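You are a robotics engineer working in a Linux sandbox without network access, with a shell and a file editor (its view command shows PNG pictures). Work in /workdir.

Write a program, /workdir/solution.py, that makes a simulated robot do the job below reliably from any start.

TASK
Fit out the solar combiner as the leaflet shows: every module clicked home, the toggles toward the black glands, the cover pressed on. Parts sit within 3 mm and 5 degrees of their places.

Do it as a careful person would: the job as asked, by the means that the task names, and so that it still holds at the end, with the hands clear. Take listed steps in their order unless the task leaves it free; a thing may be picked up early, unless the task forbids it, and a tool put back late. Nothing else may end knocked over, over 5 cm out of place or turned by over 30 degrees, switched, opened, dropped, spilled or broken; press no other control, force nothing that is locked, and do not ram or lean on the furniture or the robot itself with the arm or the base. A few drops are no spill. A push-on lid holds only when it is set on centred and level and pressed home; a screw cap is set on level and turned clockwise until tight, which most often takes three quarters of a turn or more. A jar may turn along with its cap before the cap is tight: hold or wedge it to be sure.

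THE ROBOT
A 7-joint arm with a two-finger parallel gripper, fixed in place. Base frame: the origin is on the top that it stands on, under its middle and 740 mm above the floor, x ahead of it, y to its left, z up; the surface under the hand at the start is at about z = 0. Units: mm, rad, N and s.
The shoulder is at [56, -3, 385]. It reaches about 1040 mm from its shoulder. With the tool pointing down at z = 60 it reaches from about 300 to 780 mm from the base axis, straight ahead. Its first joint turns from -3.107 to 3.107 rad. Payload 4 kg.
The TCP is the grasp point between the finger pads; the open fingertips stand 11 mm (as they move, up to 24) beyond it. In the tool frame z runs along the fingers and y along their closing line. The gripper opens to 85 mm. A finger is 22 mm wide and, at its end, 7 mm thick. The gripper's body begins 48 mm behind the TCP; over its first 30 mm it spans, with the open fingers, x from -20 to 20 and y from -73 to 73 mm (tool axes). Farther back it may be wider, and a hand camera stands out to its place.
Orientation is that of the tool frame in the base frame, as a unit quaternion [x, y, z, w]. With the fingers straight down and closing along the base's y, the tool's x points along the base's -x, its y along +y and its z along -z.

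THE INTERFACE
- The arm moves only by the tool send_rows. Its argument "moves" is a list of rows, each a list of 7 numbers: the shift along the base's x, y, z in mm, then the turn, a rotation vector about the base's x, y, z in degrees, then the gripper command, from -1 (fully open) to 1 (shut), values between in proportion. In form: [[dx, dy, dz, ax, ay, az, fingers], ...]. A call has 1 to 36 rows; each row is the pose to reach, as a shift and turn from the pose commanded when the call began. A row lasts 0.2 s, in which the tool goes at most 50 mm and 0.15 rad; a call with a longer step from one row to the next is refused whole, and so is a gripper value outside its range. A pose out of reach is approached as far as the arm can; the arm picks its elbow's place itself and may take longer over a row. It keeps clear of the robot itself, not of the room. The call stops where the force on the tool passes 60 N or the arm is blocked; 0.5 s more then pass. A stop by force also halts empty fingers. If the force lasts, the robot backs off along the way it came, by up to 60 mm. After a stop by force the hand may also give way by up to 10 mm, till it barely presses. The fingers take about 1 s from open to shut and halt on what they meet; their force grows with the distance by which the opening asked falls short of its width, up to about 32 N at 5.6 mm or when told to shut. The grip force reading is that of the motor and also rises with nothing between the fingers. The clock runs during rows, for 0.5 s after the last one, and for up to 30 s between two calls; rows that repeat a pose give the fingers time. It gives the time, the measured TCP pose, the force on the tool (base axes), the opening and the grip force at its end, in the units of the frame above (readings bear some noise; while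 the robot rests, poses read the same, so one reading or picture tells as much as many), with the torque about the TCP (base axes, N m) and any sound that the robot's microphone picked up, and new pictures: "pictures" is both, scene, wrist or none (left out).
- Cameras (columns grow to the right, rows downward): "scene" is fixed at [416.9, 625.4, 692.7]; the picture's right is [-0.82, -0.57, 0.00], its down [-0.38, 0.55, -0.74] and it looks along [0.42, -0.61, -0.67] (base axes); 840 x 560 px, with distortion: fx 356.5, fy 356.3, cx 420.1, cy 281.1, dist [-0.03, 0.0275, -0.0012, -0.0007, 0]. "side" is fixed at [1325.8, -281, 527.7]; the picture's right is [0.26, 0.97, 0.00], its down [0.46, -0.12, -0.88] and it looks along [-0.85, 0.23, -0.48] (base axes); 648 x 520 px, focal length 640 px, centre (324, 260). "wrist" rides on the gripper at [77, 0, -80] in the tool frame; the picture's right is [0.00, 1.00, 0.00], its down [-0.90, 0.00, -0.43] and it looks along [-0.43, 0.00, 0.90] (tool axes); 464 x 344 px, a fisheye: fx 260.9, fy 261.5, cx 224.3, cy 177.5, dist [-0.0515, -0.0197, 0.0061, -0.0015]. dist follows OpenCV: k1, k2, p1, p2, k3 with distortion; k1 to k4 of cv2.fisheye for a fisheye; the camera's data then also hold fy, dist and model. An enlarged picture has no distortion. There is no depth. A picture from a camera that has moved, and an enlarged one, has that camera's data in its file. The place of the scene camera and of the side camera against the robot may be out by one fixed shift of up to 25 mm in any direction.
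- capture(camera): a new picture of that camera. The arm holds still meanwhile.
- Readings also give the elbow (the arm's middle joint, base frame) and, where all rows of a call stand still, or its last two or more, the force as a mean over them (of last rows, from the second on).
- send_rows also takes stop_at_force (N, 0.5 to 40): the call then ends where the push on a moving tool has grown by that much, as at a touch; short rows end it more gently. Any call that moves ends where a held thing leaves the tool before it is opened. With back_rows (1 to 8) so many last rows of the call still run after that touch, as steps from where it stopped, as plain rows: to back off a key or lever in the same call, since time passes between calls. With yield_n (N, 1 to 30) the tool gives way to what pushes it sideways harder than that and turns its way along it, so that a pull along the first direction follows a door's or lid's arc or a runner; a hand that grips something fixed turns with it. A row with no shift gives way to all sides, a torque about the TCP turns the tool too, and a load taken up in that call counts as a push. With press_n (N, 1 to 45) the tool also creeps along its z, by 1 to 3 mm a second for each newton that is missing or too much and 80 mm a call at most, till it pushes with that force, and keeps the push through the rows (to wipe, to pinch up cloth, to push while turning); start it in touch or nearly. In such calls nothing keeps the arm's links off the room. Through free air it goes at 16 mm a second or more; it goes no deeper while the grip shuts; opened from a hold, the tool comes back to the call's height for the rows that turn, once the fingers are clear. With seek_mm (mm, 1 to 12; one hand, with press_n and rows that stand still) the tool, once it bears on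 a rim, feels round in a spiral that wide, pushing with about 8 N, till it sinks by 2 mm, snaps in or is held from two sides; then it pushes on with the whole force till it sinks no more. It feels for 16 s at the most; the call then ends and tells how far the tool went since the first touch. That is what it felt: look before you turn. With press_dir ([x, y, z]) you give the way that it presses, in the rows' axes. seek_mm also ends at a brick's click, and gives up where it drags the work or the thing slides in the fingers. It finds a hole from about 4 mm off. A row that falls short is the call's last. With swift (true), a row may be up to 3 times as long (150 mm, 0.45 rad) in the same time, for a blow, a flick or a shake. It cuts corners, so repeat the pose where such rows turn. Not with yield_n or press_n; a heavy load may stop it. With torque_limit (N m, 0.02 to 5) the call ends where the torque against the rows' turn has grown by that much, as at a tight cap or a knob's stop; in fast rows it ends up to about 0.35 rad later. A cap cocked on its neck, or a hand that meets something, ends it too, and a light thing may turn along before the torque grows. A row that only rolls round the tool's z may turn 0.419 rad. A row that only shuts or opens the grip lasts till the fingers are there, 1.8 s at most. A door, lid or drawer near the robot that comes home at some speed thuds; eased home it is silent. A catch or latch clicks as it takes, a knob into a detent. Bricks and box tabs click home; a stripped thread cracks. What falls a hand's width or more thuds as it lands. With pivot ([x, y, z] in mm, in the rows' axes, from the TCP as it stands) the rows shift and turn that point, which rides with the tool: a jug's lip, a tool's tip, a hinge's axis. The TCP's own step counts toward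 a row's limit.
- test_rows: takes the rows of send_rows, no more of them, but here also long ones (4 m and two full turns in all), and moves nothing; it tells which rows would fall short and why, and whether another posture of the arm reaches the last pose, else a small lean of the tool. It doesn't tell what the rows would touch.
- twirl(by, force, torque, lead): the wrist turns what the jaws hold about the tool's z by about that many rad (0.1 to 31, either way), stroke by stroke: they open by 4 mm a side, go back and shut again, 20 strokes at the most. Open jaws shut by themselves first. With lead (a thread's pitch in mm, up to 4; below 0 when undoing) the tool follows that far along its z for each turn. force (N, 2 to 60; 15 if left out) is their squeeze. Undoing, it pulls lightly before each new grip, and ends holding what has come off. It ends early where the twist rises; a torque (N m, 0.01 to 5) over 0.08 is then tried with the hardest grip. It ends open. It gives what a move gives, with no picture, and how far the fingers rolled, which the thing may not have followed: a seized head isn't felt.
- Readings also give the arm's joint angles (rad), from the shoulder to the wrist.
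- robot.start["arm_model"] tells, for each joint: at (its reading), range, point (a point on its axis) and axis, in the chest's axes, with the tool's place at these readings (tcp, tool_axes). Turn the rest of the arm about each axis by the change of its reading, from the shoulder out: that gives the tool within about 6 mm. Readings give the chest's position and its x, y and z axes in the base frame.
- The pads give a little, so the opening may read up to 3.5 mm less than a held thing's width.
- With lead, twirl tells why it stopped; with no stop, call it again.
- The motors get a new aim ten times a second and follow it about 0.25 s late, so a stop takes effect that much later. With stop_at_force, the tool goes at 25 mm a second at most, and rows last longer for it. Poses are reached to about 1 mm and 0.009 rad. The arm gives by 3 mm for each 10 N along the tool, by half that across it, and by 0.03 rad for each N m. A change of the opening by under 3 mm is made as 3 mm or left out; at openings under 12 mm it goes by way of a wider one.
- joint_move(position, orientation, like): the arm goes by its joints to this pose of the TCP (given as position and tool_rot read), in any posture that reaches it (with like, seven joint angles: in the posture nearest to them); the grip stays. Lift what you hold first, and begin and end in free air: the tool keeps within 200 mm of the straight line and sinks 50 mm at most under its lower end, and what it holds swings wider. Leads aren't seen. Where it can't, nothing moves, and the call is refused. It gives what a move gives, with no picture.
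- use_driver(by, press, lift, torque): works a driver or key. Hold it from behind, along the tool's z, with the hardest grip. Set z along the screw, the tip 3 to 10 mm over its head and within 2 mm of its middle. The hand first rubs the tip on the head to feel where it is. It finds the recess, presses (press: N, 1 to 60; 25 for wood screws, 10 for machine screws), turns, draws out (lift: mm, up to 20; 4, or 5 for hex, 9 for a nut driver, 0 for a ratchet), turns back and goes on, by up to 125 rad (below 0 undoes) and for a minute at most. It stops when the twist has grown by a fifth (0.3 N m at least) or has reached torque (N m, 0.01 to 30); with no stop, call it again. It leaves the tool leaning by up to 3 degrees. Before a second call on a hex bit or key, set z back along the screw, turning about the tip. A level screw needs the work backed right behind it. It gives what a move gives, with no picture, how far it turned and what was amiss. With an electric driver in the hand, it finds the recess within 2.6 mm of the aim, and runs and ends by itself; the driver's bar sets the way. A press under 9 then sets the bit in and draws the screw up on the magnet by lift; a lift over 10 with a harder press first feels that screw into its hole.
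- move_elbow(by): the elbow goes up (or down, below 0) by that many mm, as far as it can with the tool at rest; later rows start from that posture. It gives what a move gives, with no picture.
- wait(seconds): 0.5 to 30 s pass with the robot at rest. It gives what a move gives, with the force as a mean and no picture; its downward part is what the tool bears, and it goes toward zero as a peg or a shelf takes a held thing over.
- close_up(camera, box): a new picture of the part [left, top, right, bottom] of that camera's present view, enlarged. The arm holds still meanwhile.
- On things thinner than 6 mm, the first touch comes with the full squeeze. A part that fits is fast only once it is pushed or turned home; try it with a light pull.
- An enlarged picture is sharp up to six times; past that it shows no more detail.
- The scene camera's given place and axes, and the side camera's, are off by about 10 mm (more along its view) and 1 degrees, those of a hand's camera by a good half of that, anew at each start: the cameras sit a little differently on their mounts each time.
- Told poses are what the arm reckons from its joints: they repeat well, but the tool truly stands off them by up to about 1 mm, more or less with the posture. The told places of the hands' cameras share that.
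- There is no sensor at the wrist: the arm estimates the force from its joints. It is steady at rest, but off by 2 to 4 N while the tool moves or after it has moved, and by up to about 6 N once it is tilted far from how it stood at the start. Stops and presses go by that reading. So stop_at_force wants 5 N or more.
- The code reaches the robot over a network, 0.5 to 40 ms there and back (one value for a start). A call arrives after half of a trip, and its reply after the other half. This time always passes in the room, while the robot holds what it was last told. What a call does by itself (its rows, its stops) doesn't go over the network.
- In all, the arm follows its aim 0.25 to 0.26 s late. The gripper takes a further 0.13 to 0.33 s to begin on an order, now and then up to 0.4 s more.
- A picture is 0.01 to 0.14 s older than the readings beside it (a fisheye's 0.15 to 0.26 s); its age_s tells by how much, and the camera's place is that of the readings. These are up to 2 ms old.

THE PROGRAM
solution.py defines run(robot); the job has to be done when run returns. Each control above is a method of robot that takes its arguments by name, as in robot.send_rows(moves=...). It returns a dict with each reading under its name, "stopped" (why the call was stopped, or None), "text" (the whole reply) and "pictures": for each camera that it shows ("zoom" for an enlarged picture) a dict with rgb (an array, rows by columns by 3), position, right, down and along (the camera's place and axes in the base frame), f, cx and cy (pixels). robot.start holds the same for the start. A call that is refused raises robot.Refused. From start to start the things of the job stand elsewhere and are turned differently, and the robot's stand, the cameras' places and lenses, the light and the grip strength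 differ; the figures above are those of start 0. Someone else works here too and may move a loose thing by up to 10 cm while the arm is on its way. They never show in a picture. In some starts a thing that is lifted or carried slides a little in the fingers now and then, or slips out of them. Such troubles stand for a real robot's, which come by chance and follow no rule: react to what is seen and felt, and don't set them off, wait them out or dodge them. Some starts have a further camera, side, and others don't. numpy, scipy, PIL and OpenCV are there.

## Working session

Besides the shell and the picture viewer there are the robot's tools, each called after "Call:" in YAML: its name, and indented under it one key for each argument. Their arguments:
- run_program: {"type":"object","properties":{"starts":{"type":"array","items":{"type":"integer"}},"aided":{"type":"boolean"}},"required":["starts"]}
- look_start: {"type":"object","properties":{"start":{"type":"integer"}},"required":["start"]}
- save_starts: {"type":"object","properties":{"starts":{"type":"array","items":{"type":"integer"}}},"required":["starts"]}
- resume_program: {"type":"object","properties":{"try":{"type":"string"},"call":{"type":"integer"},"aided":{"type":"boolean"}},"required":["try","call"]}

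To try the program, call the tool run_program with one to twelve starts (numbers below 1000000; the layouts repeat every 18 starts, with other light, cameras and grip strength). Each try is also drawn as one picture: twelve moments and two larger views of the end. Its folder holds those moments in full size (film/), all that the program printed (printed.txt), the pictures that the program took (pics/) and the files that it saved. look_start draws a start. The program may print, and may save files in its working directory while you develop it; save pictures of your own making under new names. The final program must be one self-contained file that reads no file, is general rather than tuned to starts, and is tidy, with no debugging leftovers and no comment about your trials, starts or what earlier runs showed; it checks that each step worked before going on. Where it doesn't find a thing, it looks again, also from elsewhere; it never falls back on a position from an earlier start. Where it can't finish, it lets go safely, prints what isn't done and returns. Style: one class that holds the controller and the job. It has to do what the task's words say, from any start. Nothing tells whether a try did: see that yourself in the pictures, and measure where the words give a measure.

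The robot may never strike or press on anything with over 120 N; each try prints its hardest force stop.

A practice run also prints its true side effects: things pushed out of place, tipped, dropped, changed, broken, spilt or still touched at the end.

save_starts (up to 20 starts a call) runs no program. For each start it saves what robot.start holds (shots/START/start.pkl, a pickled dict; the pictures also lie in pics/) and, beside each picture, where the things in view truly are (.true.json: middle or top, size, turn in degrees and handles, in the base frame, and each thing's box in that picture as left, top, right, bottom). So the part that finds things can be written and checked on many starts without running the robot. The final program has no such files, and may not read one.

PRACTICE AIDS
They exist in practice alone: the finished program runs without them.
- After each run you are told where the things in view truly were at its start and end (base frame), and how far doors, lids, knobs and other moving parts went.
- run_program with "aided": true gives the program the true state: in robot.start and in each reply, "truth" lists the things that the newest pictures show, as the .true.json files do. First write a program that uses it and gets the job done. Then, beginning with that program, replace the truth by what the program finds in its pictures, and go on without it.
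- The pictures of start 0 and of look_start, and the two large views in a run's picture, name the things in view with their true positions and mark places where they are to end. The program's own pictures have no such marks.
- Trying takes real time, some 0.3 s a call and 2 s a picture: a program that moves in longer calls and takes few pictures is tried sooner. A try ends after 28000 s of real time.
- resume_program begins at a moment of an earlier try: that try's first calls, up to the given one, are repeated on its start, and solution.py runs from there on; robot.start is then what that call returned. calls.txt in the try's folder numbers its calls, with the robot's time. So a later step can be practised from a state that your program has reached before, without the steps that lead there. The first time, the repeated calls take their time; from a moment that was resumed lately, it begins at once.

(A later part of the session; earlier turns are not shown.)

```bash
cd /workdir && cat lg.sh; grep -n "" runs/059_start305/out.txt | cut -c1-260 | sed -n 1,200p
```

```text
#!/bin/sh
# short log of a run
grep -v '    ~' runs/$1/out.txt | grep -v 'hold \[ *-\?0\.[0-9]* *-\?0\.[0-9]* *-\?0\.[0-9]* .*\] 0\.[6-9]' | sed 's/; the commanded pose.*//' | cut -c1-${2:-140}
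1:[45 71s]   note - + cartr:le(550,398)0.86 break:up(685,333)1.02* break:up(727,323)0.91* break:up(618,314)1.06* break:up(801,197)1.01*
2:[48 77s]   note - + isola:le(686,138)1.02*
3:[51 83s]   note - + surge:le(461,114)0.77
4:[55 93s] DETOUR 2.0 1.1 [0.44, 0.77, -0.02, 0.98, -0.16, 1.35, 1.32] [0.66, 0.5, 0.0, 1.46, -0.18, 1.22, 1.85] 0.02 False
5:[57 94s]   note - + cartr:le(322,439)0.76
6:[60 98s]   note - + cover:up(288,138)0.98
7:[63 102s]   note - + end s:le(102,269)0.87
8:[63 102s] PICK break:up(618,314)1.08* w 45 tilt 0
9:[80 132s]   hold [ 0.3  0.1 -5.7 -0.   0.1 -0. ] 0.85 open 44.9
10:[80 132s] push_home
11:[83 136s]   hold [0. 0. 0. 0. 0. 0.] 0.81 open 44.9
12:Trouble: the breaker has moved in the fingers.
13:[88 141s]   hold [0. 0. 0. 0. 0. 0.] 0.82 open 44.9
14:[88 141s] put_down upright
15:[91 144s]   hold [0. 0. 0. 0. 0. 0.] 0.79 open 44.9
16:[95 150s]   hold [0. 0. 0. 0. 0. 0.] 0.83 open 44.9
17:[96 153s]    stop stopped in row 9: the force on the tool changed by as much as was asked; the commanded pose now lies on the row's line, as far along as the tool got 
18:[101 161s] PICK break:up(684,333)1.05* w 45 tilt 0
19:[118 192s]   hold [-0.4  0.1  0.1 -0.  -0.  -0. ] 0.84 open 44.9
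20:[118 192s] push_home
21:[122 197s]   hold [0. 0. 0. 0. 0. 0.] 0.86 open 44.9
22:[125 202s]   hold [0. 0. 0. 0. 0. 0.] 0.77 open 44.9
23:[128 207s]     ~ [-0.6 -0.2  0.7  0.2  0.2 -0.2] F [2.1 0.9 1.6] M [ 0.2  0.3 -0.3] stopped in row 9: the force on the tool changed by 
24:[129 208s]     ~ [-0.5 -0.3  0.6 -0.  -0.  -0.2] F [4.  0.5 7. ] M [ 0.2  0.2 -0.2]  
25:[130 209s]     ~ [-0.5 -0.3  0.5 -0.2  0.1 -0.2] F [ 4.6  1.1 11.9] M [ 0.1  0.2 -0.2]  
26:[131 210s]     ~ [-0.6 -0.3  0.4 -0.2  0.2 -0.2] F [ 4.5  1.  14.7] M [ 0.2  0.1 -0.2]  
27:[132 211s]     ~ [-0.2 -0.1 -0.2 -0.   0.2 -0.2] F [ 3.9  1.1 17.8] M [ 0.3 -0.  -0.2]  snap
28:[133 212s]     ~ [-0.3 -0.1 -0.2 -0.   0.3 -0.2] F [ 0.3 -0.6 11.6] M [ 0.3  0.1 -0.2]  
29:[134 213s]     ~ [-0.3 -0.1 -0.2 -0.   0.3 -0.2] F [-1.  -0.5  0.6] M [ 0.1  0.3 -0.1]  
30:[139 221s]   seat b0.97/0.2/0.1* calls 0 [([0.7, -0.1, 0.3], 0)]
31:[139 221s] SEATED breaker
32:[139 221s] PICK break:up(241,328)1.02* w 45 tilt 0
33:[153 242s]   hold [ 0.   0.4  0.4  0.1 -0.   0.3] 0.8 open 44.9
34:[153 242s] push_home
35:[156 246s]   hold [0. 0. 0. 0. 0. 0.] 0.8 open 44.9
36:[159 251s]   hold [0. 0. 0. 0. 0. 0.] 0.79 open 44.9
37:[162 255s]     ~ [-0.3  0.1  0.9 -0.1 -0.1 -0.2] F [0.3 2.2 0.2] M [-0.3 -0.  -0.2] stopped in row 9: the force on the tool changed by 
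38:[163 257s]     ~ [-0.4  0.3  0.9 -0.  -0.1 -0.2] F [1.2 2.6 3.7] M [-0.3 -0.1 -0.1]  
39:[164 258s]     ~ [-0.6  0.1  0.7 -0.3 -0.  -0. ] F [ 2.5  2.3 10.4] M [-0.3 -0.1 -0.1]  
40:[165 259s]     ~ [-0.7  0.2  0.6 -0.3  0.1 -0. ] F [ 2.2  2.4 13.4] M [-0.2 -0.1 -0. ]  
41:[166 260s]     ~ [-0.2  0.2 -0.2 -0.   0.2 -0. ] F [ 1.4  1.3 16. ] M [-0.  -0.3 -0.1]  snap
42:[167 261s]     ~ [-0.1  0.2 -0.2 -0.   0.2  0.1] F [ 0.1  2.  12.2] M [-0.1 -0.2 -0.1]  
43:[168 262s]     ~ [-0.2  0.3 -0.2  0.1  0.2  0.1] F [-0.9  3.5 -0.7] M [-0.2  0.  -0.1]  
44:[173 270s]   seat b0.98/0.2/0.1* calls 0 [([0.7, -0.1, 0.3], 0)]
45:[173 270s] SEATED breaker
46:[173 270s] PICK break:up(726,323)1.05* w 45 tilt 5
47:[187 292s]   hold [ 0.1 -0.2  0.2 -0.  -0.1  0. ] 0.83 open 44.9
48:[187 292s] put_down upright
49:[192 300s]   hold [-1.5  0.4 -5.8  0.1  1.1 -0.1] 0.8 open 44.9
50:[196 306s]   hold [0. 0. 0. 0. 0. 0.] 0.76 open 44.9
51:[197 309s]    stop stopped in row 10: the force on the tool changed by as much as was asked; the commanded pose now lies on the row's line, as far along as the tool got 
52:[202 317s] PICK break:up(240,328)1.03* w 45 tilt 0
53:[216 337s]   hold [-0.3  0.4  0.1  0.  -0.  -0. ] 0.84 open 44.9
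54:[216 337s] push_home
55:[219 340s]   hold [0. 0. 0. 0. 0. 0.] 0.79 open 44.9
56:[222 345s]   hold [0. 0. 0. 0. 0. 0.] 0.83 open 44.9
57:[225 350s]     ~ [-0.2 -0.1  1.   0.3 -0.2  0.1] F [1.4 0.6 0.7] M [-0.   0.2 -0.3] stopped in row 9: the force on the tool changed by 
58:[226 351s]     ~ [-0.5 -0.1  0.9  0.2 -0.1  0. ] F [2.5 0.  4.3] M [-0.1  0.2 -0.3]  
59:[227 352s]     ~ [-0.6 -0.2  0.8 -0.  -0.1 -0.1] F [3.1 0.3 9.6] M [-0.   0.2 -0.3]  
60:[228 353s]     ~ [-0.7 -0.3  0.7 -0.1  0.  -0.1] F [ 3.4  0.7 14.5] M [-0.   0.1 -0.4]  
61:[229 354s]     ~ [-0.3  0.4 -0.2 -0.   0.1 -0.1] F [ 3.6  0.9 17.1] M [-0.  -0.  -0.3]  snap
62:[230 355s]     ~ [-0.5  0.3 -0.3 -0.1  0.5 -0.1] F [ 1.3 -0.2 12.4] M [ 0.2 -0.2 -0.3]  
63:[231 356s]     ~ [-0.6  0.4 -0.2 -0.1  0.5 -0.1] F [ 1.7 -1.7  1. ] M [ 0.1  0.1 -0.3]  
64:[236 364s]   seat b0.99/0.3/0.1* calls 0 [([0.7, -0.1, 0.3], 0)]
65:[236 364s] SEATED breaker
66:[236 364s] PICK break:up(801,197)0.98* w 45 tilt 10
67:[257 402s]   hold [ 0.1  0.2  0.1  0.  -0.1 -0. ] 0.85 open 44.9
68:[257 402s] put_down upright
69:   HEARD joint_move thud
70:Trouble: the arm did not get there (the held thing left the tool; the commanded pose is now the measured one).
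71:[265 413s]   note - + break:ri(621,263)1.08*
72:[265 413s] study [-144.    5.   20.] calls 3 [('break:ri(621,263)1.08*', (0), [-140.0, -19.0, 9.0], 90, (2.3))]
73:[265 413s] PICK break:ri(621,263)1.08* w 44 tilt 0
74:[282 450s]   hold [-0.3 -0.3  0.3  0.   0.  -0.1] 0.79 open 44.4
75:[282 450s] put_down right
76:[288 458s]   hold [0. 0. 0. 0. 0. 0.] 0.78 open 44.4
77:[292 462s]   hold [0. 0. 0. 0. 0. 0.] 0.78 open 44.4
78:[293 465s]    stop stopped in row 10: the force on the tool changed by as much as was asked; the commanded pose now lies on the row's line, as far along as the tool got 
79:[298 473s] PICK break:ri(150,418)1.08* w 45 tilt 45
80:[314 505s]    stop stopped in row 2: the held thing left the tool; the commanded pose is now the measured one 
81:Trouble: the hand did not get through (stopped in row 2: the held thing left the tool; the commanded pose is now the measured one).
82:[320 514s]   note - + break:ri(145,420)1.08*
83:[320 514s] study [ 331. -172.   20.] calls 3 [('break:ri(145,420)1.08*', (0), [336.0, -175.0, 9.0], 90, (0.8))]
84:[320 514s] PICK break:ri(145,420)1.08* w 45 tilt 45
85:REFUSED joint_move it found no way there; nothing moved {'position': [175.09, 403.87, 134.56], 'like': [0.77, 0.89, 0.0, 1.93, -1.01, 0.92, -0.4], 'orientation': [0.89, -0.23, -0.37, -0.1]} from [1.323, 0.237, -0.024, 2.159, -0.002, 0.571, 0.052] [139.2, 35
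86:[335 538s]   hold [-0.4 -0.3 -0.3  0.  -0.1 -0. ] 0.78 open 44.9
87:[335 538s] put_down upright
88:[343 553s]   hold [-1.5  0.1 -0.5 -0.1 -0.2 -0. ] 0.82 open 44.9
89:[347 558s]   hold [ 0.1 -0.5 -3.5  0.   0.1 -0.1] 0.85 open 44.9
90:[353 569s] PICK break:up(151,449)1.04* w 45 tilt 0
91:[368 591s]   hold [-0.1 -0.1  0.2 -0.  -0.1 -0. ] 0.83 open 44.9
92:[368 591s] push_home
93:   HEARD joint_move thud
94:Trouble: the arm did not get there (the held thing left the tool; the commanded pose is now the measured one).
95:[375 598s]   note - + break:le(143,424)1.09*
96:[375 598s] study [ 327. -206.   20.] calls 3 [('break:le(143,424)1.09*', (0), [338.0, -178.0, 9.0], 90, (0.7))]
97:[375 598s] PICK break:le(143,424)1.09* w 45 tilt 45
98:[390 625s]   hold [ 0.1 -0.1 -0.4  0.  -0.   0. ] 0.87 open 44.9
99:[390 625s] put_down upright
100:Trouble: the arm did not get there (the held thing left the tool; the commanded pose is now the measured one).
101:[400 642s]   note - + break:le(109,424)0.98*
102:[400 642s] study [ 326. -205.   20.] calls 3 [('break:le(109,424)0.98*', (0), [372.0, -178.0, 9.0], 90, (1.6))]
103:[400 642s] PICK break:le(109,424)0.98* w 45 tilt 45
104:REFUSED joint_move it found no way there; nothing moved {'position': [76.86, 438.86, 134.7], 'like': [2.04, 0.88, 0.0, 1.95, 1.12, 0.88, -2.74], 'orientation': [0.91, 0.14, 0.38, -0.06]} from [1.538, 0.682, 0.012, 1.944, 1.115, 0.876, -2.731] [291.5, 416.6
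105:REFUSED joint_move it found no way there; nothing moved {'position': [76.86, 438.86, 134.7], 'like': [2.04, 0.88, 0.0, 1.95, 1.12, 0.88, -2.74], 'orientation': [0.91, 0.14, 0.38, -0.06]} from [1.772, 0.771, 0.017, 1.946, 1.115, 0.873, -2.73] [193.9, 442.3,
106:REFUSED joint_move it found no way there; nothing moved {'position': [76.86, 438.86, 134.7], 'like': [2.04, 0.88, 0.0, 1.95, 1.12, 0.88, -2.74], 'orientation': [0.91, 0.14, 0.38, -0.06]} from [1.897, 0.824, 0.014, 1.943, 1.114, 0.88, -2.728] [140.5, 445.5,
107:REFUSED joint_move it found no way there; nothing moved {'position': [112.07, 443.94, 147.61], 'like': [1.96, 0.85, 0.01, 1.94, 1.12, 0.88, -2.73], 'orientation': [0.92, 0.09, 0.38, -0.05]} from [1.897, 0.824, 0.014, 1.943, 1.114, 0.88, -2.728] [140.5, 445
108:[407 662s] DETOUR 1.0 0.0 [1.9, 0.82, 0.01, 1.94, 1.11, 0.88, -2.73] [1.96, 0.85, 0.01, 1.94, 1.12, 0.88, -2.73] 0.04 False
109:REFUSED joint_move it found no way there; nothing moved {'position': [76.86, 438.86, 134.7], 'like': [2.04, 0.88, 0.0, 1.95, 1.12, 0.88, -2.74], 'orientation': [0.91, 0.14, 0.38, -0.06]} from [1.93, 0.852, -0.035, 1.939, 1.134, 0.909, -2.742] [112.1, 443.6
110:[412 670s]    stop out of reach, approached as far as the arm can: row 4 (row 4: the arm would meet the robot's body; short by 11.0 mm and 0.0 rad) 
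111:Trouble: the hand did not get through (None).
112:[415 675s] PICK break:le(107,424)1.02* w 45 tilt 45
113:REFUSED joint_move it found no way there; nothing moved {'position': [75.66, 438.73, 134.43], 'like': [2.05, 0.88, 0.0, 1.95, 1.12, 0.88, -2.74], 'orientation': [0.91, 0.14, 0.38, -0.06]} from [1.874, 0.941, -0.379, 1.974, 1.251, 1.147, -2.939] [48.5, 408.
114:REFUSED joint_move it found no way there; nothing moved {'position': [61.96, 419.64, 124.98], 'like': [1.95, 0.91, -0.21, 1.96, 1.19, 1.03, -2.85], 'orientation': [0.91, 0.14, 0.38, -0.05]} from [1.874, 0.941, -0.379, 1.974, 1.251, 1.147, -2.939] [48.5, 40
115:REFUSED joint_move it found no way there; nothing moved {'position': [54.63, 414.07, 123.56], 'like': [1.91, 0.93, -0.3, 1.97, 1.22, 1.09, -2.9], 'orientation': [0.91, 0.14, 0.38, -0.05]} from [1.874, 0.941, -0.379, 1.974, 1.251, 1.147, -2.939] [48.5, 408.
116:REFUSED joint_move it found no way there; nothing moved {'position': [54.63, 414.07, 123.56], 'like': [1.91, 0.93, -0.3, 1.97, 1.22, 1.09, -2.9], 'orientation': [0.91, 0.14, 0.38, -0.05]} from [1.899, 0.942, -0.328, 1.967, 1.244, 1.108, -2.925] [51.3, 411.
117:REFUSED joint_move it found no way there; nothing moved {'position': [61.96, 419.64, 124.98], 'like': [1.95, 0.91, -0.21, 1.96, 1.19, 1.03, -2.85], 'orientation': [0.91, 0.14, 0.38, -0.05]} from [1.888, 0.942, -0.328, 1.962, 1.243, 1.11, -2.906] [54.9, 414
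118:REFUSED joint_move it found no way there; nothing moved {'position': [58.09, 417.69, 122.07], 'like': [1.92, 0.93, -0.27, 1.96, 1.22, 1.07, -2.88], 'orientation': [0.91, 0.14, 0.38, -0.05]} from [1.888, 0.942, -0.328, 1.962, 1.243, 1.11, -2.906] [54.9, 414
119:REFUSED joint_move it found no way there; nothing moved {'position': [61.96, 419.64, 124.98], 'like': [1.95, 0.91, -0.21, 1.96, 1.19, 1.03, -2.85], 'orientation': [0.91, 0.14, 0.38, -0.05]} from [1.881, 0.944, -0.323, 1.957, 1.25, 1.105, -2.899] [58.1, 417
120:REFUSED joint_move it found no way there; nothing moved {'position': [75.66, 438.73, 134.43], 'like': [2.05, 0.88, 0.0, 1.95, 1.12, 0.88, -2.74], 'orientation': [0.91, 0.14, 0.38, -0.06]} from [1.869, 0.939, -0.323, 1.951, 1.246, 1.108, -2.875] [62.3, 420.
121:REFUSED joint_move it found no way there; nothing moved {'position': [69.22, 427.43, 125.19], 'like': [1.95, 0.91, -0.18, 1.95, 1.19, 1.01, -2.81], 'orientation': [0.91, 0.14, 0.38, -0.05]} from [1.869, 0.939, -0.323, 1.951, 1.246, 1.108, -2.875] [62.3, 42
122:REFUSED joint_move it found no way there; nothing moved {'position': [69.22, 427.43, 125.19], 'like': [1.95, 0.91, -0.18, 1.95, 1.19, 1.01, -2.81], 'orientation': [0.91, 0.14, 0.38, -0.05]} from [1.913, 0.93, -0.243, 1.944, 1.216, 1.051, -2.843] [65.1, 424
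123:REFUSED joint_move it found no way there; nothing moved {'position': [75.66, 438.73, 134.43], 'like': [2.05, 0.88, 0.0, 1.95, 1.12, 0.88, -2.74], 'orientation': [0.91, 0.14, 0.38, -0.06]} from [1.902, 0.925, -0.239, 1.944, 1.223, 1.047, -2.834] [69.8, 427.
124:REFUSED joint_move it found no way there; nothing moved {'position': [73.32, 432.4, 126.98], 'like': [1.97, 0.91, -0.13, 1.94, 1.18, 0.97, -2.79], 'orientation': [0.91, 0.14, 0.38, -0.05]} from [1.902, 0.925, -0.239, 1.944, 1.223, 1.047, -2.834] [69.8, 427
125:REFUSED joint_move it found no way there; nothing moved {'position': [75.66, 438.73, 134.43], 'like': [2.05, 0.88, 0.0, 1.95, 1.12, 0.88, -2.74], 'orientation': [0.91, 0.14, 0.38, -0.06]} from [1.89, 0.922, -0.237, 1.936, 1.225, 1.045, -2.817] [73.6, 432.5
126:[423 686s] DETOUR 0.6 0.0 [1.89, 0.92, -0.24, 1.94, 1.23, 1.04, -2.82] [2.05, 0.88, 0.0, 1.95, 1.12, 0.88, -2.74] 0.24 False
127:[427 691s]    stop out of reach, approached as far as the arm can: row 4 (row 4: the arm would meet the robot's body; short by 11.0 mm and 0.0 rad) 
128:Trouble: the hand did not get through (None).
129:[430 696s] PICK break:le(108,423)1.00* w 45 tilt 45
130:REFUSED joint_move it found no way there; nothing moved {'position': [58.41, 432.24, 144.78], 'like': [1.96, 0.86, -0.19, 1.96, 1.18, 1.02, -1.27], 'orientation': [0.56, 0.74, 0.31, 0.22]} from [1.911, 0.86, -0.288, 1.953, 1.216, 1.084, -2.094] [49.5, 432.
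131:REFUSED joint_move it found no way there; nothing moved {'position': [58.41, 432.24, 144.78], 'like': [1.96, 0.86, -0.19, 1.96, 1.18, 1.02, -1.27], 'orientation': [0.56, 0.74, 0.31, 0.22]} from [1.93, 0.869, -0.243, 1.946, 1.203, 1.054, -1.716] [53.6, 434.
132:REFUSED joint_move it found no way there; nothing moved {'position': [55.83, 434.66, 145.23], 'like': [1.94, 0.87, -0.22, 1.95, 1.19, 1.04, -1.51], 'orientation': [0.64, 0.67, 0.34, 0.17]} from [1.93, 0.869, -0.243, 1.946, 1.203, 1.054, -1.716] [53.6, 434.
133:REFUSED joint_move it found no way there; nothing moved {'position': [58.41, 432.24, 144.78], 'like': [1.96, 0.86, -0.19, 1.96, 1.18, 1.02, -1.27], 'orientation': [0.56, 0.74, 0.31, 0.22]} from [1.939, 0.874, -0.22, 1.944, 1.199, 1.04, -1.515] [56.4, 434.7
134:REFUSED joint_move it found no way there; nothing moved {'position': [58.41, 432.24, 144.78], 'like': [1.96, 0.86, -0.19, 1.96, 1.18, 1.02, -1.27], 'orientation': [0.56, 0.74, 0.31, 0.22]} from [1.944, 0.878, -0.211, 1.939, 1.19, 1.035, -1.4] [57.8, 435.3,
135:REFUSED joint_move it found no way there; nothing moved {'position': [67.21, 434.31, 138.46], 'like': [2.0, 0.87, -0.1, 1.95, 1.15, 0.95, -0.43], 'orientation': [0.23, 0.9, 0.2, 0.33]} from [1.934, 0.874, -0.227, 1.953, 1.208, 1.044, -1.286] [58.6, 432.3, 
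136:REFUSED joint_move it found no way there; nothing moved {'position': [62.72, 434.39, 140.69], 'like': [1.97, 0.87, -0.17, 1.95, 1.18, 1.0, -0.9], 'orientation': [0.42, 0.82, 0.27, 0.27]} from [1.934, 0.874, -0.227, 1.953, 1.208, 1.044, -1.286] [58.6, 432.3
137:REFUSED joint_move it found no way there; nothing moved {'position': [60.6, 434.81, 142.06], 'like': [1.95, 0.87, -0.2, 1.95, 1.2, 1.03, -1.11], 'orientation': [0.5, 0.78, 0.3, 0.24]} from [1.934, 0.874, -0.227, 1.953, 1.208, 1.044, -1.286] [58.6, 432.3, 1
138:REFUSED joint_move it found no way there; nothing moved {'position': [60.6, 434.81, 142.06], 'like': [1.95, 0.87, -0.2, 1.95, 1.2, 1.03, -1.11], 'orientation': [0.5, 0.78, 0.3, 0.24]} from [1.936, 0.881, -0.216, 1.948, 1.21, 1.033, -1.213] [60.0, 434.7, 14
139:REFUSED joint_move it found no way there; nothing moved {'position': [62.72, 434.39, 140.69], 'like': [1.97, 0.87, -0.17, 1.95, 1.18, 1.0, -0.9], 'orientation': [0.42, 0.82, 0.27, 0.27]} from [1.927, 0.887, -0.229, 1.944, 1.211, 1.047, -1.119] [61.4, 434.8
140:REFUSED joint_move it found no way there; nothing moved {'position': [61.65, 435.58, 139.76], 'like': [1.94, 0.88, -0.2, 1.95, 1.2, 1.03, -1.02], 'orientation': [0.46, 0.8, 0.29, 0.26]} from [1.927, 0.887, -0.229, 1.944, 1.211, 1.047, -1.119] [61.4, 434.8,
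141:REFUSED joint_move it found no way there; nothing moved {'position': [62.72, 434.39, 140.69], 'like': [1.97, 0.87, -0.17, 1.95, 1.18, 1.0, -0.9], 'orientation': [0.42, 0.82, 0.27, 0.27]} from [1.918, 0.894, -0.237, 1.943, 1.222, 1.052, -1.037] [62.2, 435.6
142:REFUSED joint_move it found no way there; nothing moved {'position': [67.21, 434.31, 138.46], 'like': [2.0, 0.87, -0.1, 1.95, 1.15, 0.95, -0.43], 'orientation': [0.23, 0.9, 0.2, 0.33]} from [1.902, 0.89, -0.255, 1.948, 1.227, 1.059, -0.925] [63.5, 434.5, 1
143:REFUSED joint_move it found no way there; nothing moved {'position': [65.31, 434.79, 137.69], 'like': [1.95, 0.88, -0.18, 1.95, 1.19, 1.01, -0.7], 'orientation': [0.33, 0.86, 0.24, 0.3]} from [1.902, 0.89, -0.255, 1.948, 1.227, 1.059, -0.925] [63.5, 434.5,
144:REFUSED joint_move it found no way there; nothing moved {'position': [65.31, 434.79, 137.69], 'like': [1.95, 0.88, -0.18, 1.95, 1.19, 1.01, -0.7], 'orientation': [0.33, 0.86, 0.24, 0.3]} from [1.92, 0.895, -0.225, 1.944, 1.22, 1.04, -0.834] [64.1, 435.4, 1
145:REFUSED joint_move it found no way there; nothing moved {'position': [67.21, 434.31, 138.46], 'like': [2.0, 0.87, -0.1, 1.95, 1.15, 0.95, -0.43], 'orientation': [0.23, 0.9, 0.2, 0.33]} from [1.901, 0.894, -0.243, 1.944, 1.223, 1.045, -0.723] [65.9, 434.9, 
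146:REFUSED joint_move it found no way there; nothing moved {'position': [66.53, 435.4, 136.05], 'like': [1.95, 0.88, -0.18, 1.95, 1.19, 1.0, -0.59], 'orientation': [0.29, 0.88, 0.22, 0.31]} from [1.901, 0.894, -0.243, 1.944, 1.223, 1.045, -0.723] [65.9, 434.9
147:REFUSED joint_move it found no way there; nothing moved {'position': [67.21, 434.31, 138.46], 'like': [2.0, 0.87, -0.1, 1.95, 1.15, 0.95, -0.43], 'orientation': [0.23, 0.9, 0.2, 0.33]} from [1.892, 0.901, -0.255, 1.941, 1.232, 1.058, -0.616] [66.9, 435.7, 
148:REFUSED joint_move it found no way there; nothing moved {'position': [75.71, 438.53, 134.37], 'like': [2.05, 0.88, 0.0, 1.94, 1.11, 0.89, 0.4], 'orientation': [-0.14, 0.91, 0.06, 0.38]} from [1.88, 0.901, -0.274, 1.939, 1.23, 1.075, -0.483] [67.6, 434.6, 1
149:REFUSED joint_move it found no way there; nothing moved {'position': [71.41, 435.49, 133.09], 'like': [1.96, 0.89, -0.15, 1.94, 1.18, 0.99, -0.08], 'orientation': [0.06, 0.92, 0.13, 0.36]} from [1.88, 0.901, -0.274, 1.939, 1.23, 1.075, -0.483] [67.6, 434.6
150:REFUSED joint_move it found no way there; nothing moved {'position': [71.41, 435.49, 133.09], 'like': [1.96, 0.89, -0.15, 1.94, 1.18, 0.99, -0.08], 'orientation': [0.06, 0.92, 0.13, 0.36]} from [1.908, 0.906, -0.225, 1.936, 1.216, 1.04, -0.305] [69.4, 436.
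151:REFUSED joint_move it found no way there; nothing moved {'position': [71.41, 435.49, 133.09], 'like': [1.96, 0.89, -0.15, 1.94, 1.18, 0.99, -0.08], 'orientation': [0.06, 0.92, 0.13, 0.36]} from [1.922, 0.909, -0.201, 1.932, 1.208, 1.026, -0.215] [70.7, 435
152:REFUSED joint_move it found no way there; nothing moved {'position': [75.71, 438.53, 134.37], 'like': [2.05, 0.88, 0.0, 1.94, 1.11, 0.89, 0.4], 'orientation': [-0.14, 0.91, 0.06, 0.38]} from [1.906, 0.906, -0.218, 1.936, 1.215, 1.033, -0.106] [71.6, 435.5,
153:REFUSED joint_move it found no way there; nothing moved {'position': [73.93, 436.76, 131.1], 'like': [1.97, 0.9, -0.12, 1.94, 1.17, 0.97, 0.12], 'orientation': [-0.03, 0.92, 0.1, 0.37]} from [1.906, 0.906, -0.218, 1.936, 1.215, 1.033, -0.106] [71.6, 435.5,
154:REFUSED joint_move it found no way there; nothing moved {'position': [72.71, 437.02, 130.53], 'like': [1.93, 0.9, -0.17, 1.94, 1.19, 1.0, -0.0], 'orientation': [0.02, 0.92, 0.12, 0.36]} from [1.906, 0.906, -0.218, 1.936, 1.215, 1.033, -0.106] [71.6, 435.5,
155:REFUSED joint_move it found no way there; nothing moved {'position': [73.93, 436.76, 131.1], 'like': [1.97, 0.9, -0.12, 1.94, 1.17, 0.97, 0.12], 'orientation': [-0.03, 0.92, 0.1, 0.37]} from [1.899, 0.915, -0.225, 1.934, 1.229, 1.04, -0.028] [72.9, 436.8, 
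156:REFUSED joint_move it found no way there; nothing moved {'position': [75.71, 438.53, 134.37], 'like': [2.05, 0.88, 0.0, 1.94, 1.11, 0.89, 0.4], 'orientation': [-0.14, 0.91, 0.06, 0.38]} from [1.883, 0.915, -0.243, 1.932, 1.229, 1.051, 0.086] [74.1, 436.6, 
157:REFUSED joint_move it found no way there; nothing moved {'position': [75.36, 436.95, 129.82], 'like': [1.96, 0.9, -0.13, 1.94, 1.18, 0.98, 0.23], 'orientation': [-0.08, 0.92, 0.08, 0.38]} from [1.883, 0.915, -0.243, 1.932, 1.229, 1.051, 0.086] [74.1, 436.6
158:REFUSED joint_move it found no way there; nothing moved {'position': [75.71, 438.53, 134.37], 'like': [2.05, 0.88, 0.0, 1.94, 1.11, 0.89, 0.4], 'orientation': [-0.14, 0.91, 0.06, 0.38]} from [1.873, 0.922, -0.253, 1.932, 1.241, 1.059, 0.188] [75.7, 437.1, 
159:[452 730s] DETOUR 0.6 0.0 [1.87, 0.92, -0.25, 1.93, 1.24, 1.06, 0.19] [2.05, 0.88, 0.0, 1.94, 1.11, 0.89, 0.4] 0.27 False
160:[455 731s]   note - cartr:le(549,398)0.86 +
161:[455 731s]   UNSEEN surge cartridge [548.0, 398.0, 9.0] box [ -67. -153.    9.] tilt 90 [0.0, 18.0]
162:[465 753s]   hold [ 0.5  0.1 -0.2  0.1 -0.  -0.1] 0.93 open 44.9
163:[465 753s] put_down upright
164:[468 763s] DETOUR 0.9 0.0 [0.64, 0.28, -0.04, 1.8, -0.69, 0.39, 0.92] [0.68, 0.51, 0.0, 1.93, -0.06, -0.04, 0.33] 0.29 True
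165:[471 767s]   hold [-0.6  0.2 -8.3  0.  -0.2  0. ] 0.76 open 44.9
166:[475 773s]   hold [0. 0. 0. 0. 0. 0.] 0.79 open 44.9
167:[485 792s]   note - + cartr:le(549,398)0.93
168:[485 792s] study [ -68. -153.    8.] calls 4 [('cartr:le(549,398)0.93', (0), [-69.0, -153.0, 8.0], 90, (1.5))]
169:[485 792s] PICK break:up(482,450)0.98* w 45 tilt 0
170:[499 810s]   hold [ 0.1  0.3  0.1 -0.   0.  -0. ] 0.83 open 44.9
171:[499 810s] push_home
172:[503 815s]   hold [0. 0. 0. 0. 0. 0.] 0.87 open 44.9
173:[506 820s]   hold [0. 0. 0. 0. 0. 0.] 0.71 open 44.9
174:[509 825s]     ~ [ 0.4  0.3  0.8  0.1  0.  -0. ] F [1.8 0.3 0.6] M [0.  0.3 0. ] stopped in row 9: the force on the tool changed by 
175:[510 826s]     ~ [ 0.5  0.3  0.8  0.1 -0.1 -0. ] F [4.2 0.1 4.6] M [0.1 0.3 0. ]  
176:[511 827s]     ~ [ 0.4  0.3  0.6  0.1  0.  -0. ] F [4.6 0.5 9.8] M [0.1 0.3 0.1]  
177:[512 828s]     ~ [ 0.4  0.2  0.6 -0.   0.  -0. ] F [ 4.8  1.  15.3] M [0.1 0.2 0. ]  
178:[513 830s]     ~ [ 0.6  0.5 -0.6 -0.   0.2 -0. ] F [ 5.1  1.1 18. ] M [0.1 0.2 0.1]  snap
179:[514 831s]     ~ [ 0.7  0.4 -0.6 -0.1  0.2 -0. ] F [ 3.1 -0.2 13.3] M [0.1 0.2 0.1]  
180:[515 832s]     ~ [ 0.7  0.5 -0.6 -0.   0.2 -0. ] F [3.3 0.4 1.7] M [0.  0.4 0.1]  
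181:[520 839s]   seat b1.06/0.5/0.2* calls 0 [([0.7, -0.1, 0.4], 0)]
182:[520 839s] SEATED breaker
183:[520 839s] PICK isola:le(686,137)1.07* w 45 tilt 0
184:[535 866s]   hold [ 0.2  0.   0.  -0.   0.   0. ] 0.83 open 44.9
185:[535 866s] put_down left
186:[539 872s]   hold [0. 0. 0. 0. 0. 0.] 0.83 open 44.9
187:[543 879s]   hold [0. 0. 0. 0. 0. 0.] 0.88 open 44.9
188:[544 881s]    stop stopped in row 9: the force on the tool changed by as much as was asked; the commanded pose now lies on the row's line, as far along as the tool got 
189:[549 890s] PICK isola:le(239,327)1.07* w 45 tilt 45
190:[564 915s]   hold [ 0.   0.2 -0.  -0.  -0.  -0. ] 0.93 open 44.9
191:[564 915s] put_down upright
192:[572 929s]   hold [0. 0. 0. 0. 0. 0.] 0.89 open 44.9
193:[576 935s]   hold [0. 0. 0. 0. 0. 0.] 0.87 open 44.9
194:[577 938s]    stop stopped in row 9: the force on the tool changed by as much as was asked; the commanded pose now lies on the row's line, as far along as the tool got 
195:[582 948s] PICK isola:up(240,327)1.05* w 45 tilt 0
196:[596 971s]   hold [ 0.1 -1.2  0.1  0.  -0.2 -0. ] 0.81 open 44.9
197:[596 971s] push_home
198:[602 983s]   hold [0. 0. 0. 0. 0. 0.] 0.87 open 44.9
199:[605 988s]   hold [0. 0. 0. 0. 0. 0.] 0.84 open 44.9
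200:[608 993s]     ~ [ 0.3  0.   1.2  0.2 -0.2  0.1] F [ 2.2 -2.1 -2.1] M [ 0.4  0.4 -0.2] stopped in row 9: the force on the tool changed by 
```

```bash
cd /workdir && cat src/p4.py
```

```text
# ---------------------------------------------------------------- the job

SEATS = [*[('breaker', shift(x, 0, 7.3)) for x in (-67, -49, -31, -13)], ('isolator', shift(14, 0, 7.3)),
         ('surge base', shift(50, 0, 7.3)), ('cartridge', shift(41, 0, 29.4)), ('cartridge', shift(59, 0, 29.4)),
         ('end stop', shift(72.5, 0, 7.3)), ('cover', shift(0, 0, 25.2))]
FIRST_TOUCH = {'cartridge': 6, 'cover': 6}
SQUEEZE = 9.0
CARRY_LEVELS = (0, 100, 120, 140, 165, 195)
MARGINS = (3.0, 1.0, 0.0, -0.8)
WORK_AREA = (580, 380)
SEARCH_GRIDS = (((-320, -130), (-320, 120), (-100, 120), (-100, -130), (120, -130), (120, 120), (320, 120),
                 (320, -130)),
                ((450, -150), (450, 150), (220, 200), (220, 0), (220, -220), (0, -220), (0, 200), (-220, 200),
                 (-220, 0), (-220, -220), (-470, -150), (-470, 150)))
SEARCH_SLANTS = ((0, 0), (0.35, 0.35), (-0.35, 0.35), (0, -0.45))
CHECK_SLANTS = ((-0.4, 0.3), (-0.2, -0.4), (0, 0), (0.3, 0.3))
ROUND_VIEWS = ((0, 0), (0, 0.5), (-0.35, 0.35), (-0.5, 0), (-0.35, -0.35), (0, -0.5), (0.35, -0.35), (0.5, 0),
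               (0.35, 0.35))
CALIBRATION_VIEWS = ((-150, 5, 270, 0), (-90, -10, 270, 100), (-70, -32, 290, 0), (-10, -5, 290, -120),
                     (0, 15, 270, 0), (10, -5, 290, 120), (70, -32, 290, 0), (90, -10, 270, -100), (150, 5, 270, 0))


class Trouble(Exception):
    """A step went wrong; it may be tried again after a new look."""

    def __init__(self, text, tries=1):
        super().__init__(text)
        self.tries = tries


class Fitter:
    """Drives the arm and fits out the box."""

    def __init__(self, robot):
        self.robot = robot
        self.reading = robot.start
        self.aim = self.tool
        self.width = FULLY_OPEN
        self.lens = robot.start['pictures']['wrist']
        self.camera = inv(self.tool) @ make_view(self.lens).pose
        self.mount = np.eye(4)
        self.box = self.area = None
        self.seats = [Part(kind, pose) for kind, pose in SEATS]
        self.leaflet, self.loose, self.seated, self.hints, self.failures, self.dragged = [], [], [], [], [], []
        self.held = self.grip = self.attempt = None
        self.clicked = False
        self.fixed = placed(STAND, np.eye(4))

    # ------------------------------------------------------------ moving

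    @property
    def tool(self):
        return frame(Rotation.from_quat(self.reading['tool_rot']).as_matrix(), self.reading['position'])

    @property
    def joints(self):
        return np.array(self.reading['joint angles'])

    def move(self, goal, step=30.0, hold=1, **options):
        """Goes straight to a pose; tells whether it got there without a stop."""
        change = np.r_[goal[:3, 3] - self.aim[:3, 3], rotvec(goal[:3, :3] @ self.aim[:3, :3].T)]
        count = int(np.ceil(max(np.linalg.norm(change[:3]) / step, np.linalg.norm(change[3:]) / 5, 1)))
        rows = [[*(change * min(k / count, 1)).tolist(), 1 - 2 * self.width / FULLY_OPEN]
                for k in range(1, min(count + hold, 36) + 1)]
        self.reading = self.robot.send_rows(moves=rows, **options)
        self.clicked |= any(sound in str(self.reading.get('heard')) for sound in ('snap', 'click'))
        arrived = count <= 36 and not self.reading['stopped'] and 'short' not in self.reading['text']
        self.aim = goal if arrived else self.tool
        return arrived

    def creep(self, goal, force=12.0):
        """Goes slowly to a pose where nothing should be in the way."""
        if not self.move(goal, stop_at_force=force):
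            raise Trouble(f"the hand did not get through ({self.reading['stopped']})")

    def set_fingers(self, width):
        self.width = float(np.clip(width, 0, FULLY_OPEN))
        self.move(self.aim, hold=0)

    def skyline(self):
        """The room to travel above: all that is on the table counts as tall, unless a load is better kept low.

        Then the box counts, and each loose part wherever someone may have moved it.
        """
        if not self.held or self.missing().total() > 1:
            return placed(blocks((-2000, 2000, -2000, 2000, -100, CARRY_HEIGHT - 20)), np.eye(4))
        rows = [(-2000, 2000, -2000, 2000, -100, 35), (-140, 140, -115, 105, 0, CARRY_HEIGHT - 20)]
        for part in self.loose:
            points = apply(inv(self.box) @ part.pose, corners(BLOCKS[part.kind])).reshape(-1, 3)
            rows.append(np.c_[points.min(0) - 110, points.max(0) + [110, 110, 3]].ravel())
        return placed(blocks(*rows), self.box)

    def travel_room(self, q, tool=None):
        """The gap round the arm and its load in a posture."""
        tool = links(q)[2] if tool is None else tool
        span = (self.grip.width, self.grip.width) if self.held else (0, FULLY_OPEN)
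        moving = np.r_[forearm(q), placed(np.r_[HAND_BODY, fingers(*span)], tool)]
        if self.held:
            moving = np.r_[moving, placed(BLOCKS[self.held.kind], tool @ self.held.pose)]
        return clearance(moving, np.r_[self.fixed, self.skyline()])

    def carrying_pose(self, way):
        """The lowest pose on the way up from a part's place at which the loaded hand has room to travel."""
        for pose in np.linspace(way.lifted, way.above, 5):
            if posture(pose) is not None and self.travel_room(posture(pose), pose) > 24:
                break
        return pose

    def route(self, goal):
        """Postures to pass by joint moves so that the arm keeps clear, ending at the goal; or None."""
        def detours(pose, q):
            yield 0, []
            for rise in (50, 130, 240):
                for higher in itertools.islice(raised(pose, rise), 1):
                    yield 60 + rise + 60 * abs(posture(higher) - q).max(), [posture(higher)]
                yield 90 + rise, [q - np.eye(7)[1] * rise / 500]
            yield 400, [q - [0.25 * q[0], 0.2, 0, 0, 0, 0, 0]]

        start, end = self.joints, posture(goal)
        pairs = sorted(itertools.product(detours(self.aim, start), detours(goal, end)), key=lambda p: p[0][0] + p[1][0])
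        ways = [level_way(start, end, level) for level in CARRY_LEVELS if self.held]
        ways += [first + second for (_, first), (_, second) in pairs]
        tightest = min(self.travel_room(start), self.travel_room(end)) - 4
        for margin, way in itertools.product((18, 8), ways):
            legs = list(itertools.pairwise([start, *way, end]))
            if all(self.travel_room(q) >= min(margin, tightest)
                   for a, b in legs for q in np.linspace(a, b, 3 + int(abs(a - b).max() / 0.08))[1:]):
                return [q for a, b in legs for q in self.split(a, b) + [b]]
        return None

    def split(self, start, end):
        """Stops on a joint move that keep each leg so short and straight that the robot needs no way of its own."""
        path = np.array([links(q)[2][:3, 3] for q in np.linspace(start, end, 9)])
        bow = np.linalg.norm(path - np.linspace(path[0], path[-1], 9), axis=1).max()
        if abs(end - start).max() < 1.2 and bow < 150 and path[:, 2].min() > min(path[0, 2], path[-1, 2]) - 35:
            return []
        half = (start + end) / 2
        return self.split(start, half) + [half] + self.split(half, end)

    def leg(self, q, halvings=3):
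        """One joint move; where the robot finds no way, two shorter ones, and at last a straight one."""
        pose = links(q)[2]
        try:
            self.reading = self.robot.joint_move(position=pose[:3, 3].tolist(), like=q.tolist(),
                                                 orientation=Rotation.from_matrix(pose[:3, :3]).as_quat().tolist())
            self.aim = pose
        except self.robot.Refused:
            if halvings:
                self.leg(0.55 * self.joints + 0.45 * q, halvings - 1)
                return self.leg(q, halvings - 1)
            self.move(pose, step=15, hold=3)
        if self.reading['stopped'] or np.linalg.norm(self.tool[:3, 3] - pose[:3, 3]) > 8:
            self.aim = self.tool
            raise Trouble(f"the arm did not get there ({self.reading['stopped']})")

    def travel(self, goal):
        """Goes through free air to a pose above all that is on the table."""
        stops = None if posture(goal) is None else self.route(goal)
        if stops is None:
            raise Trouble('no free way for the arm')
        for q in stops:
            self.leg(q)

    # ------------------------------------------------------------ looking

    def picture(self, point, radius):
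        """An enlarged wrist picture round a point, with the hand, the stand and the leaflet as its screens."""
        self.reading = self.robot.wait(seconds=0.5)
        local = apply(inv(self.tool @ self.camera @ self.mount), point)
        angle = np.arctan2(np.hypot(*local[:2]), local[2])
        centre = np.array([self.lens['cx'], self.lens['cy']]) + self.lens['f'] * angle * unit(local[:2] + 1e-9)
        half = self.lens['f'] * np.arctan2(radius, np.linalg.norm(local))
        size = self.lens['rgb'].shape[1::-1]
        centre = np.clip(centre, 30, np.array(size) - 30)
        box = np.r_[np.maximum(centre - half, 0), np.minimum(centre + half, size)].astype(int).tolist()
        view = make_view(self.robot.close_up(camera='wrist', box=box)['pictures']['zoom'])
        view.pose = view.told @ self.mount
        opening = np.clip(self.reading['opening'], 0, FULLY_OPEN)
        view.screens = [(fingers(opening, opening + 2), self.tool), (STAND, np.eye(4)), *self.leaflet]
        return view

    def viewpoint(self, point, yaw, tilt, distance):
        """The tool pose from which the camera sees a point in the part of its picture above the fingers."""
        pose = turn(z=yaw) @ turn(y=tilt) @ DOWN
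        sight = pose[:3, :3] @ unit(np.array([-0.18, 0, 1]))
        return shift(*(point - distance * sight - apply(pose, self.camera[:3, 3]))) @ pose, sight

    def look(self, point, radius, distance, sight=-UP):
        """Takes a picture of a point, as nearly along the sight as the arm can."""
        now = self.joints
        options = []
        for yaw, tilt, extra in itertools.product(range(0, 360, 20), (-55, -40, -25, -10, 5, 20, 35), (0, 90)):
            pose, line = self.viewpoint(np.array(point, float), yaw, tilt, distance + extra)
            q = posture(pose)
            if q is not None:
                off = np.arccos(np.clip(line @ sight, -1, 1))
                options.append((6 * off + 0.25 * abs(q - now).max() + 0.01 * (extra + abs(tilt)), q, pose))
        options = (pose for _, q, pose in sorted(options, key=lambda o: o[0]) if self.travel_room(q, pose) >= 20)
        for pose in itertools.islice(options, 4):
            try:
                self.travel(pose)
                return self.picture(point, radius)
            except Trouble:
                continue
        raise Trouble('no place to look from')

    def box_guesses(self):
        """Places where the box may be: as the fixed cameras see it, then all over the table."""
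        for camera in ('scene', 'side'):
            if camera in self.robot.start['pictures']:
                height, width = self.robot.start['pictures'][camera]['rgb'].shape[:2]
                view = make_view(self.robot.close_up(camera=camera, box=[0, 0, width, height])['pictures']['zoom'])
                view.screens = [(STAND, np.eye(4))]
                found = match(view, gains(view), 'box', ['upright'], np.array([450, 0, 15.0]), 550, 5,
                              range(0, 360, 6), ring=20)
                yield found[0][1][:3, 3]
        for angle in (0, 25, -25, 50, -50, 75, -75):
            yield apply(turn(z=angle), [480, 0, 0]) + SHOULDER * [1, 1, 0]

    def find_box(self):
        """Finds the box, and from views all round it also how the wrist camera truly sits."""
        self.leaflet = []
        for guess in self.box_guesses():
            try:
                view = self.look(guess + 15 * UP, 200, 460)
            except Trouble:
                continue
            box, support = box_in(view, guess + 15 * UP, 120, range(0, 360, 4))
            if support > 0.45 and abs(right_way_round(view, box)) > 0.3:
                break
        else:
            raise Trouble('the box was not found')
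        self.box = box @ turn(z=0 if right_way_round(view, box) > 0 else 180)
        room = self.fixed
        behind = self.look(apply(self.box, [0, 220, 0]), 330, 500, unit(0.4 * self.box[:3, 1] - UP))
        self.find_leaflet(behind, room)
        centre, views, poses = self.box[:3, 3] * [1, 1, 0] + 15 * UP, [], []
        for roll, tilt, distance, aside in CALIBRATION_VIEWS:
            pose = self.viewpoint(centre, heading(centre - SHOULDER) + roll, tilt, distance)[0] @ shift(y=aside)
            if posture(pose) is None or self.travel_room(posture(pose), pose) < 20:
                continue
            try:
                self.travel(pose)
            except Trouble:
                continue
            view = self.picture(centre, 135)
            seen, support = box_in(view, centre, 35, heading(self.box[:3, 0]) + np.arange(-3, 3.1, 1))
            if support > 0.45:
                views.append(view)
                poses.append(seen)
        if len(views) < 3:
            raise Trouble('too few good views of the box')
        self.mount, self.box = calibrate(views, poses)
        self.seats = [Part(kind, self.box @ pose) for kind, pose in SEATS]
        behind.pose = behind.told @ self.mount
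        self.find_leaflet(behind, room)

    def find_leaflet(self, view, room):
        """Adds the leaning leaflet and the wall behind it to the room's obstacles."""
        votes = {name: value * (outline(view, BLOCKS['box'], self.box) == 0) for name, value in gains(view).items()}
        _, foot = match(view, votes, 'leaflet foot', ['upright'], apply(self.box, [0, 260, 0]), 200, 5,
                        heading(self.box[:3, 0]) + np.arange(-40, 41, 2))[0]
        tiles = blocks(*[(x, x + 55, -6, 60, z, z + 56) for x in range(-220, 220, 55) for z in range(-6, 330, 56)])
        self.leaflet = [(tiles, foot @ turn(x=-33))]
        wall = apply(inv(self.box) @ foot, [(-210, 195, 0), (210, 195, 0)])[:, 1].max()
        self.fixed = np.r_[room, placed(blocks((-220, 220, -8, 150, -20, 330)), foot @ turn(x=-33)),
                           placed(blocks((-2000, 2000, wall, wall + 500, 0, 2000)), self.box)]

    def in_area(self, point):
        return (abs(apply(inv(self.box), point)[:2]) < WORK_AREA).all()

    def note(self, view, suspect=None):
        """Brings the list of loose parts up to date with a view."""
        before, found = self.loose, scan(view, self.loose, self.standing(), suspect)
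        self.loose = [part for part in found if self.in_area(part.centre)]
        self.hints += [part.centre for part in before if part not in self.loose]

    def missing(self, known=None):
        return Counter(self.unfitted()) - Counter(part.kind for part in (self.loose if known is None else known))

    def slant(self, x, y):
        """A line of sight that leans from straight down by so much along the box's axes."""
        return unit(self.box[:3, :3] @ [x, y, -1])

    def study(self, point):
        """Looks at a place from all round for missing parts, also for such as lean or lie on something."""
        views, before, sure = [], self.loose, self.loose
        for x, y in ROUND_VIEWS:
            if self.missing(sure):
                with suppress(Trouble):
                    views.append(self.look(point, 150, 330, self.slant(x, y)))
                    self.note(views[-1])
                    sure = [part for part in self.loose if part in before or part.merit > SURE_MATCH]
        fixed = [Part('box', self.box), *self.seated]
        for kind in self.missing(sure) if len(views) > 2 else ():
            part = locate(views, kind, fixed, sure, self.seat(kind).pose)
            if part and (part.astray or kind in self.missing()):
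                self.loose = settle(self.loose, part)

    def search(self):
        """Looks for the missing parts: where they last were, all over the table, and at whatever is odd there."""
        studied = []

        def study_new(points):
            new = (point for point in points if all(np.linalg.norm(point - other) > 60 for other in studied))
            for point in itertools.islice(new, 4):
                studied.append(point)
                self.study(point)

        study_new(self.hints[::-1])
        for lean, grid in zip(SEARCH_SLANTS, itertools.cycle(SEARCH_GRIDS)):
            riddles = []
            for x, y in grid:
                if self.missing():
                    with suppress(Trouble):
                        view = self.look(apply(self.box, [x, y, 20]), 200, 400, self.slant(*lean))
                        self.note(view)
                        riddles += [riddle for riddle in view.riddles if self.in_area(riddle[1])]
            if self.area is not None:
                study_new([apply(self.box, [0, 0, 20])])
            study_new(point for _, point in sorted(riddles, key=lambda riddle: -riddle[0]))
        self.hints = []

    def inspect(self, part):
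        """Works out anew from close by how a part lies; a window or a notch may only show from the side."""
        point, sights = part.centre, [-UP]
        if part.kind == 'cartridge' and rest_of(part.pose) != 'upright':
            sights = [unit(apply(turn(z=heading(part.pose[:3, 2]) + yaw), [-1, 0, -1])) for yaw in (25, 205, 115, 295)]
        elif part.kind == 'end stop' and rest_of(part.pose) not in ('left', 'right'):
            sights = [unit(side * part.pose[:3, 0] - UP) for side in (-0.7, 0.7)]
        for sight in sights:
            self.note(self.look(point, 150 if part.kind == 'cover' else 95, 270, sight), suspect=part)
            part = next((other for other in self.loose if np.linalg.norm(other.centre - point) < 25), part)
            part.inspected = True
            if part in self.loose and part.marked:
                break
```

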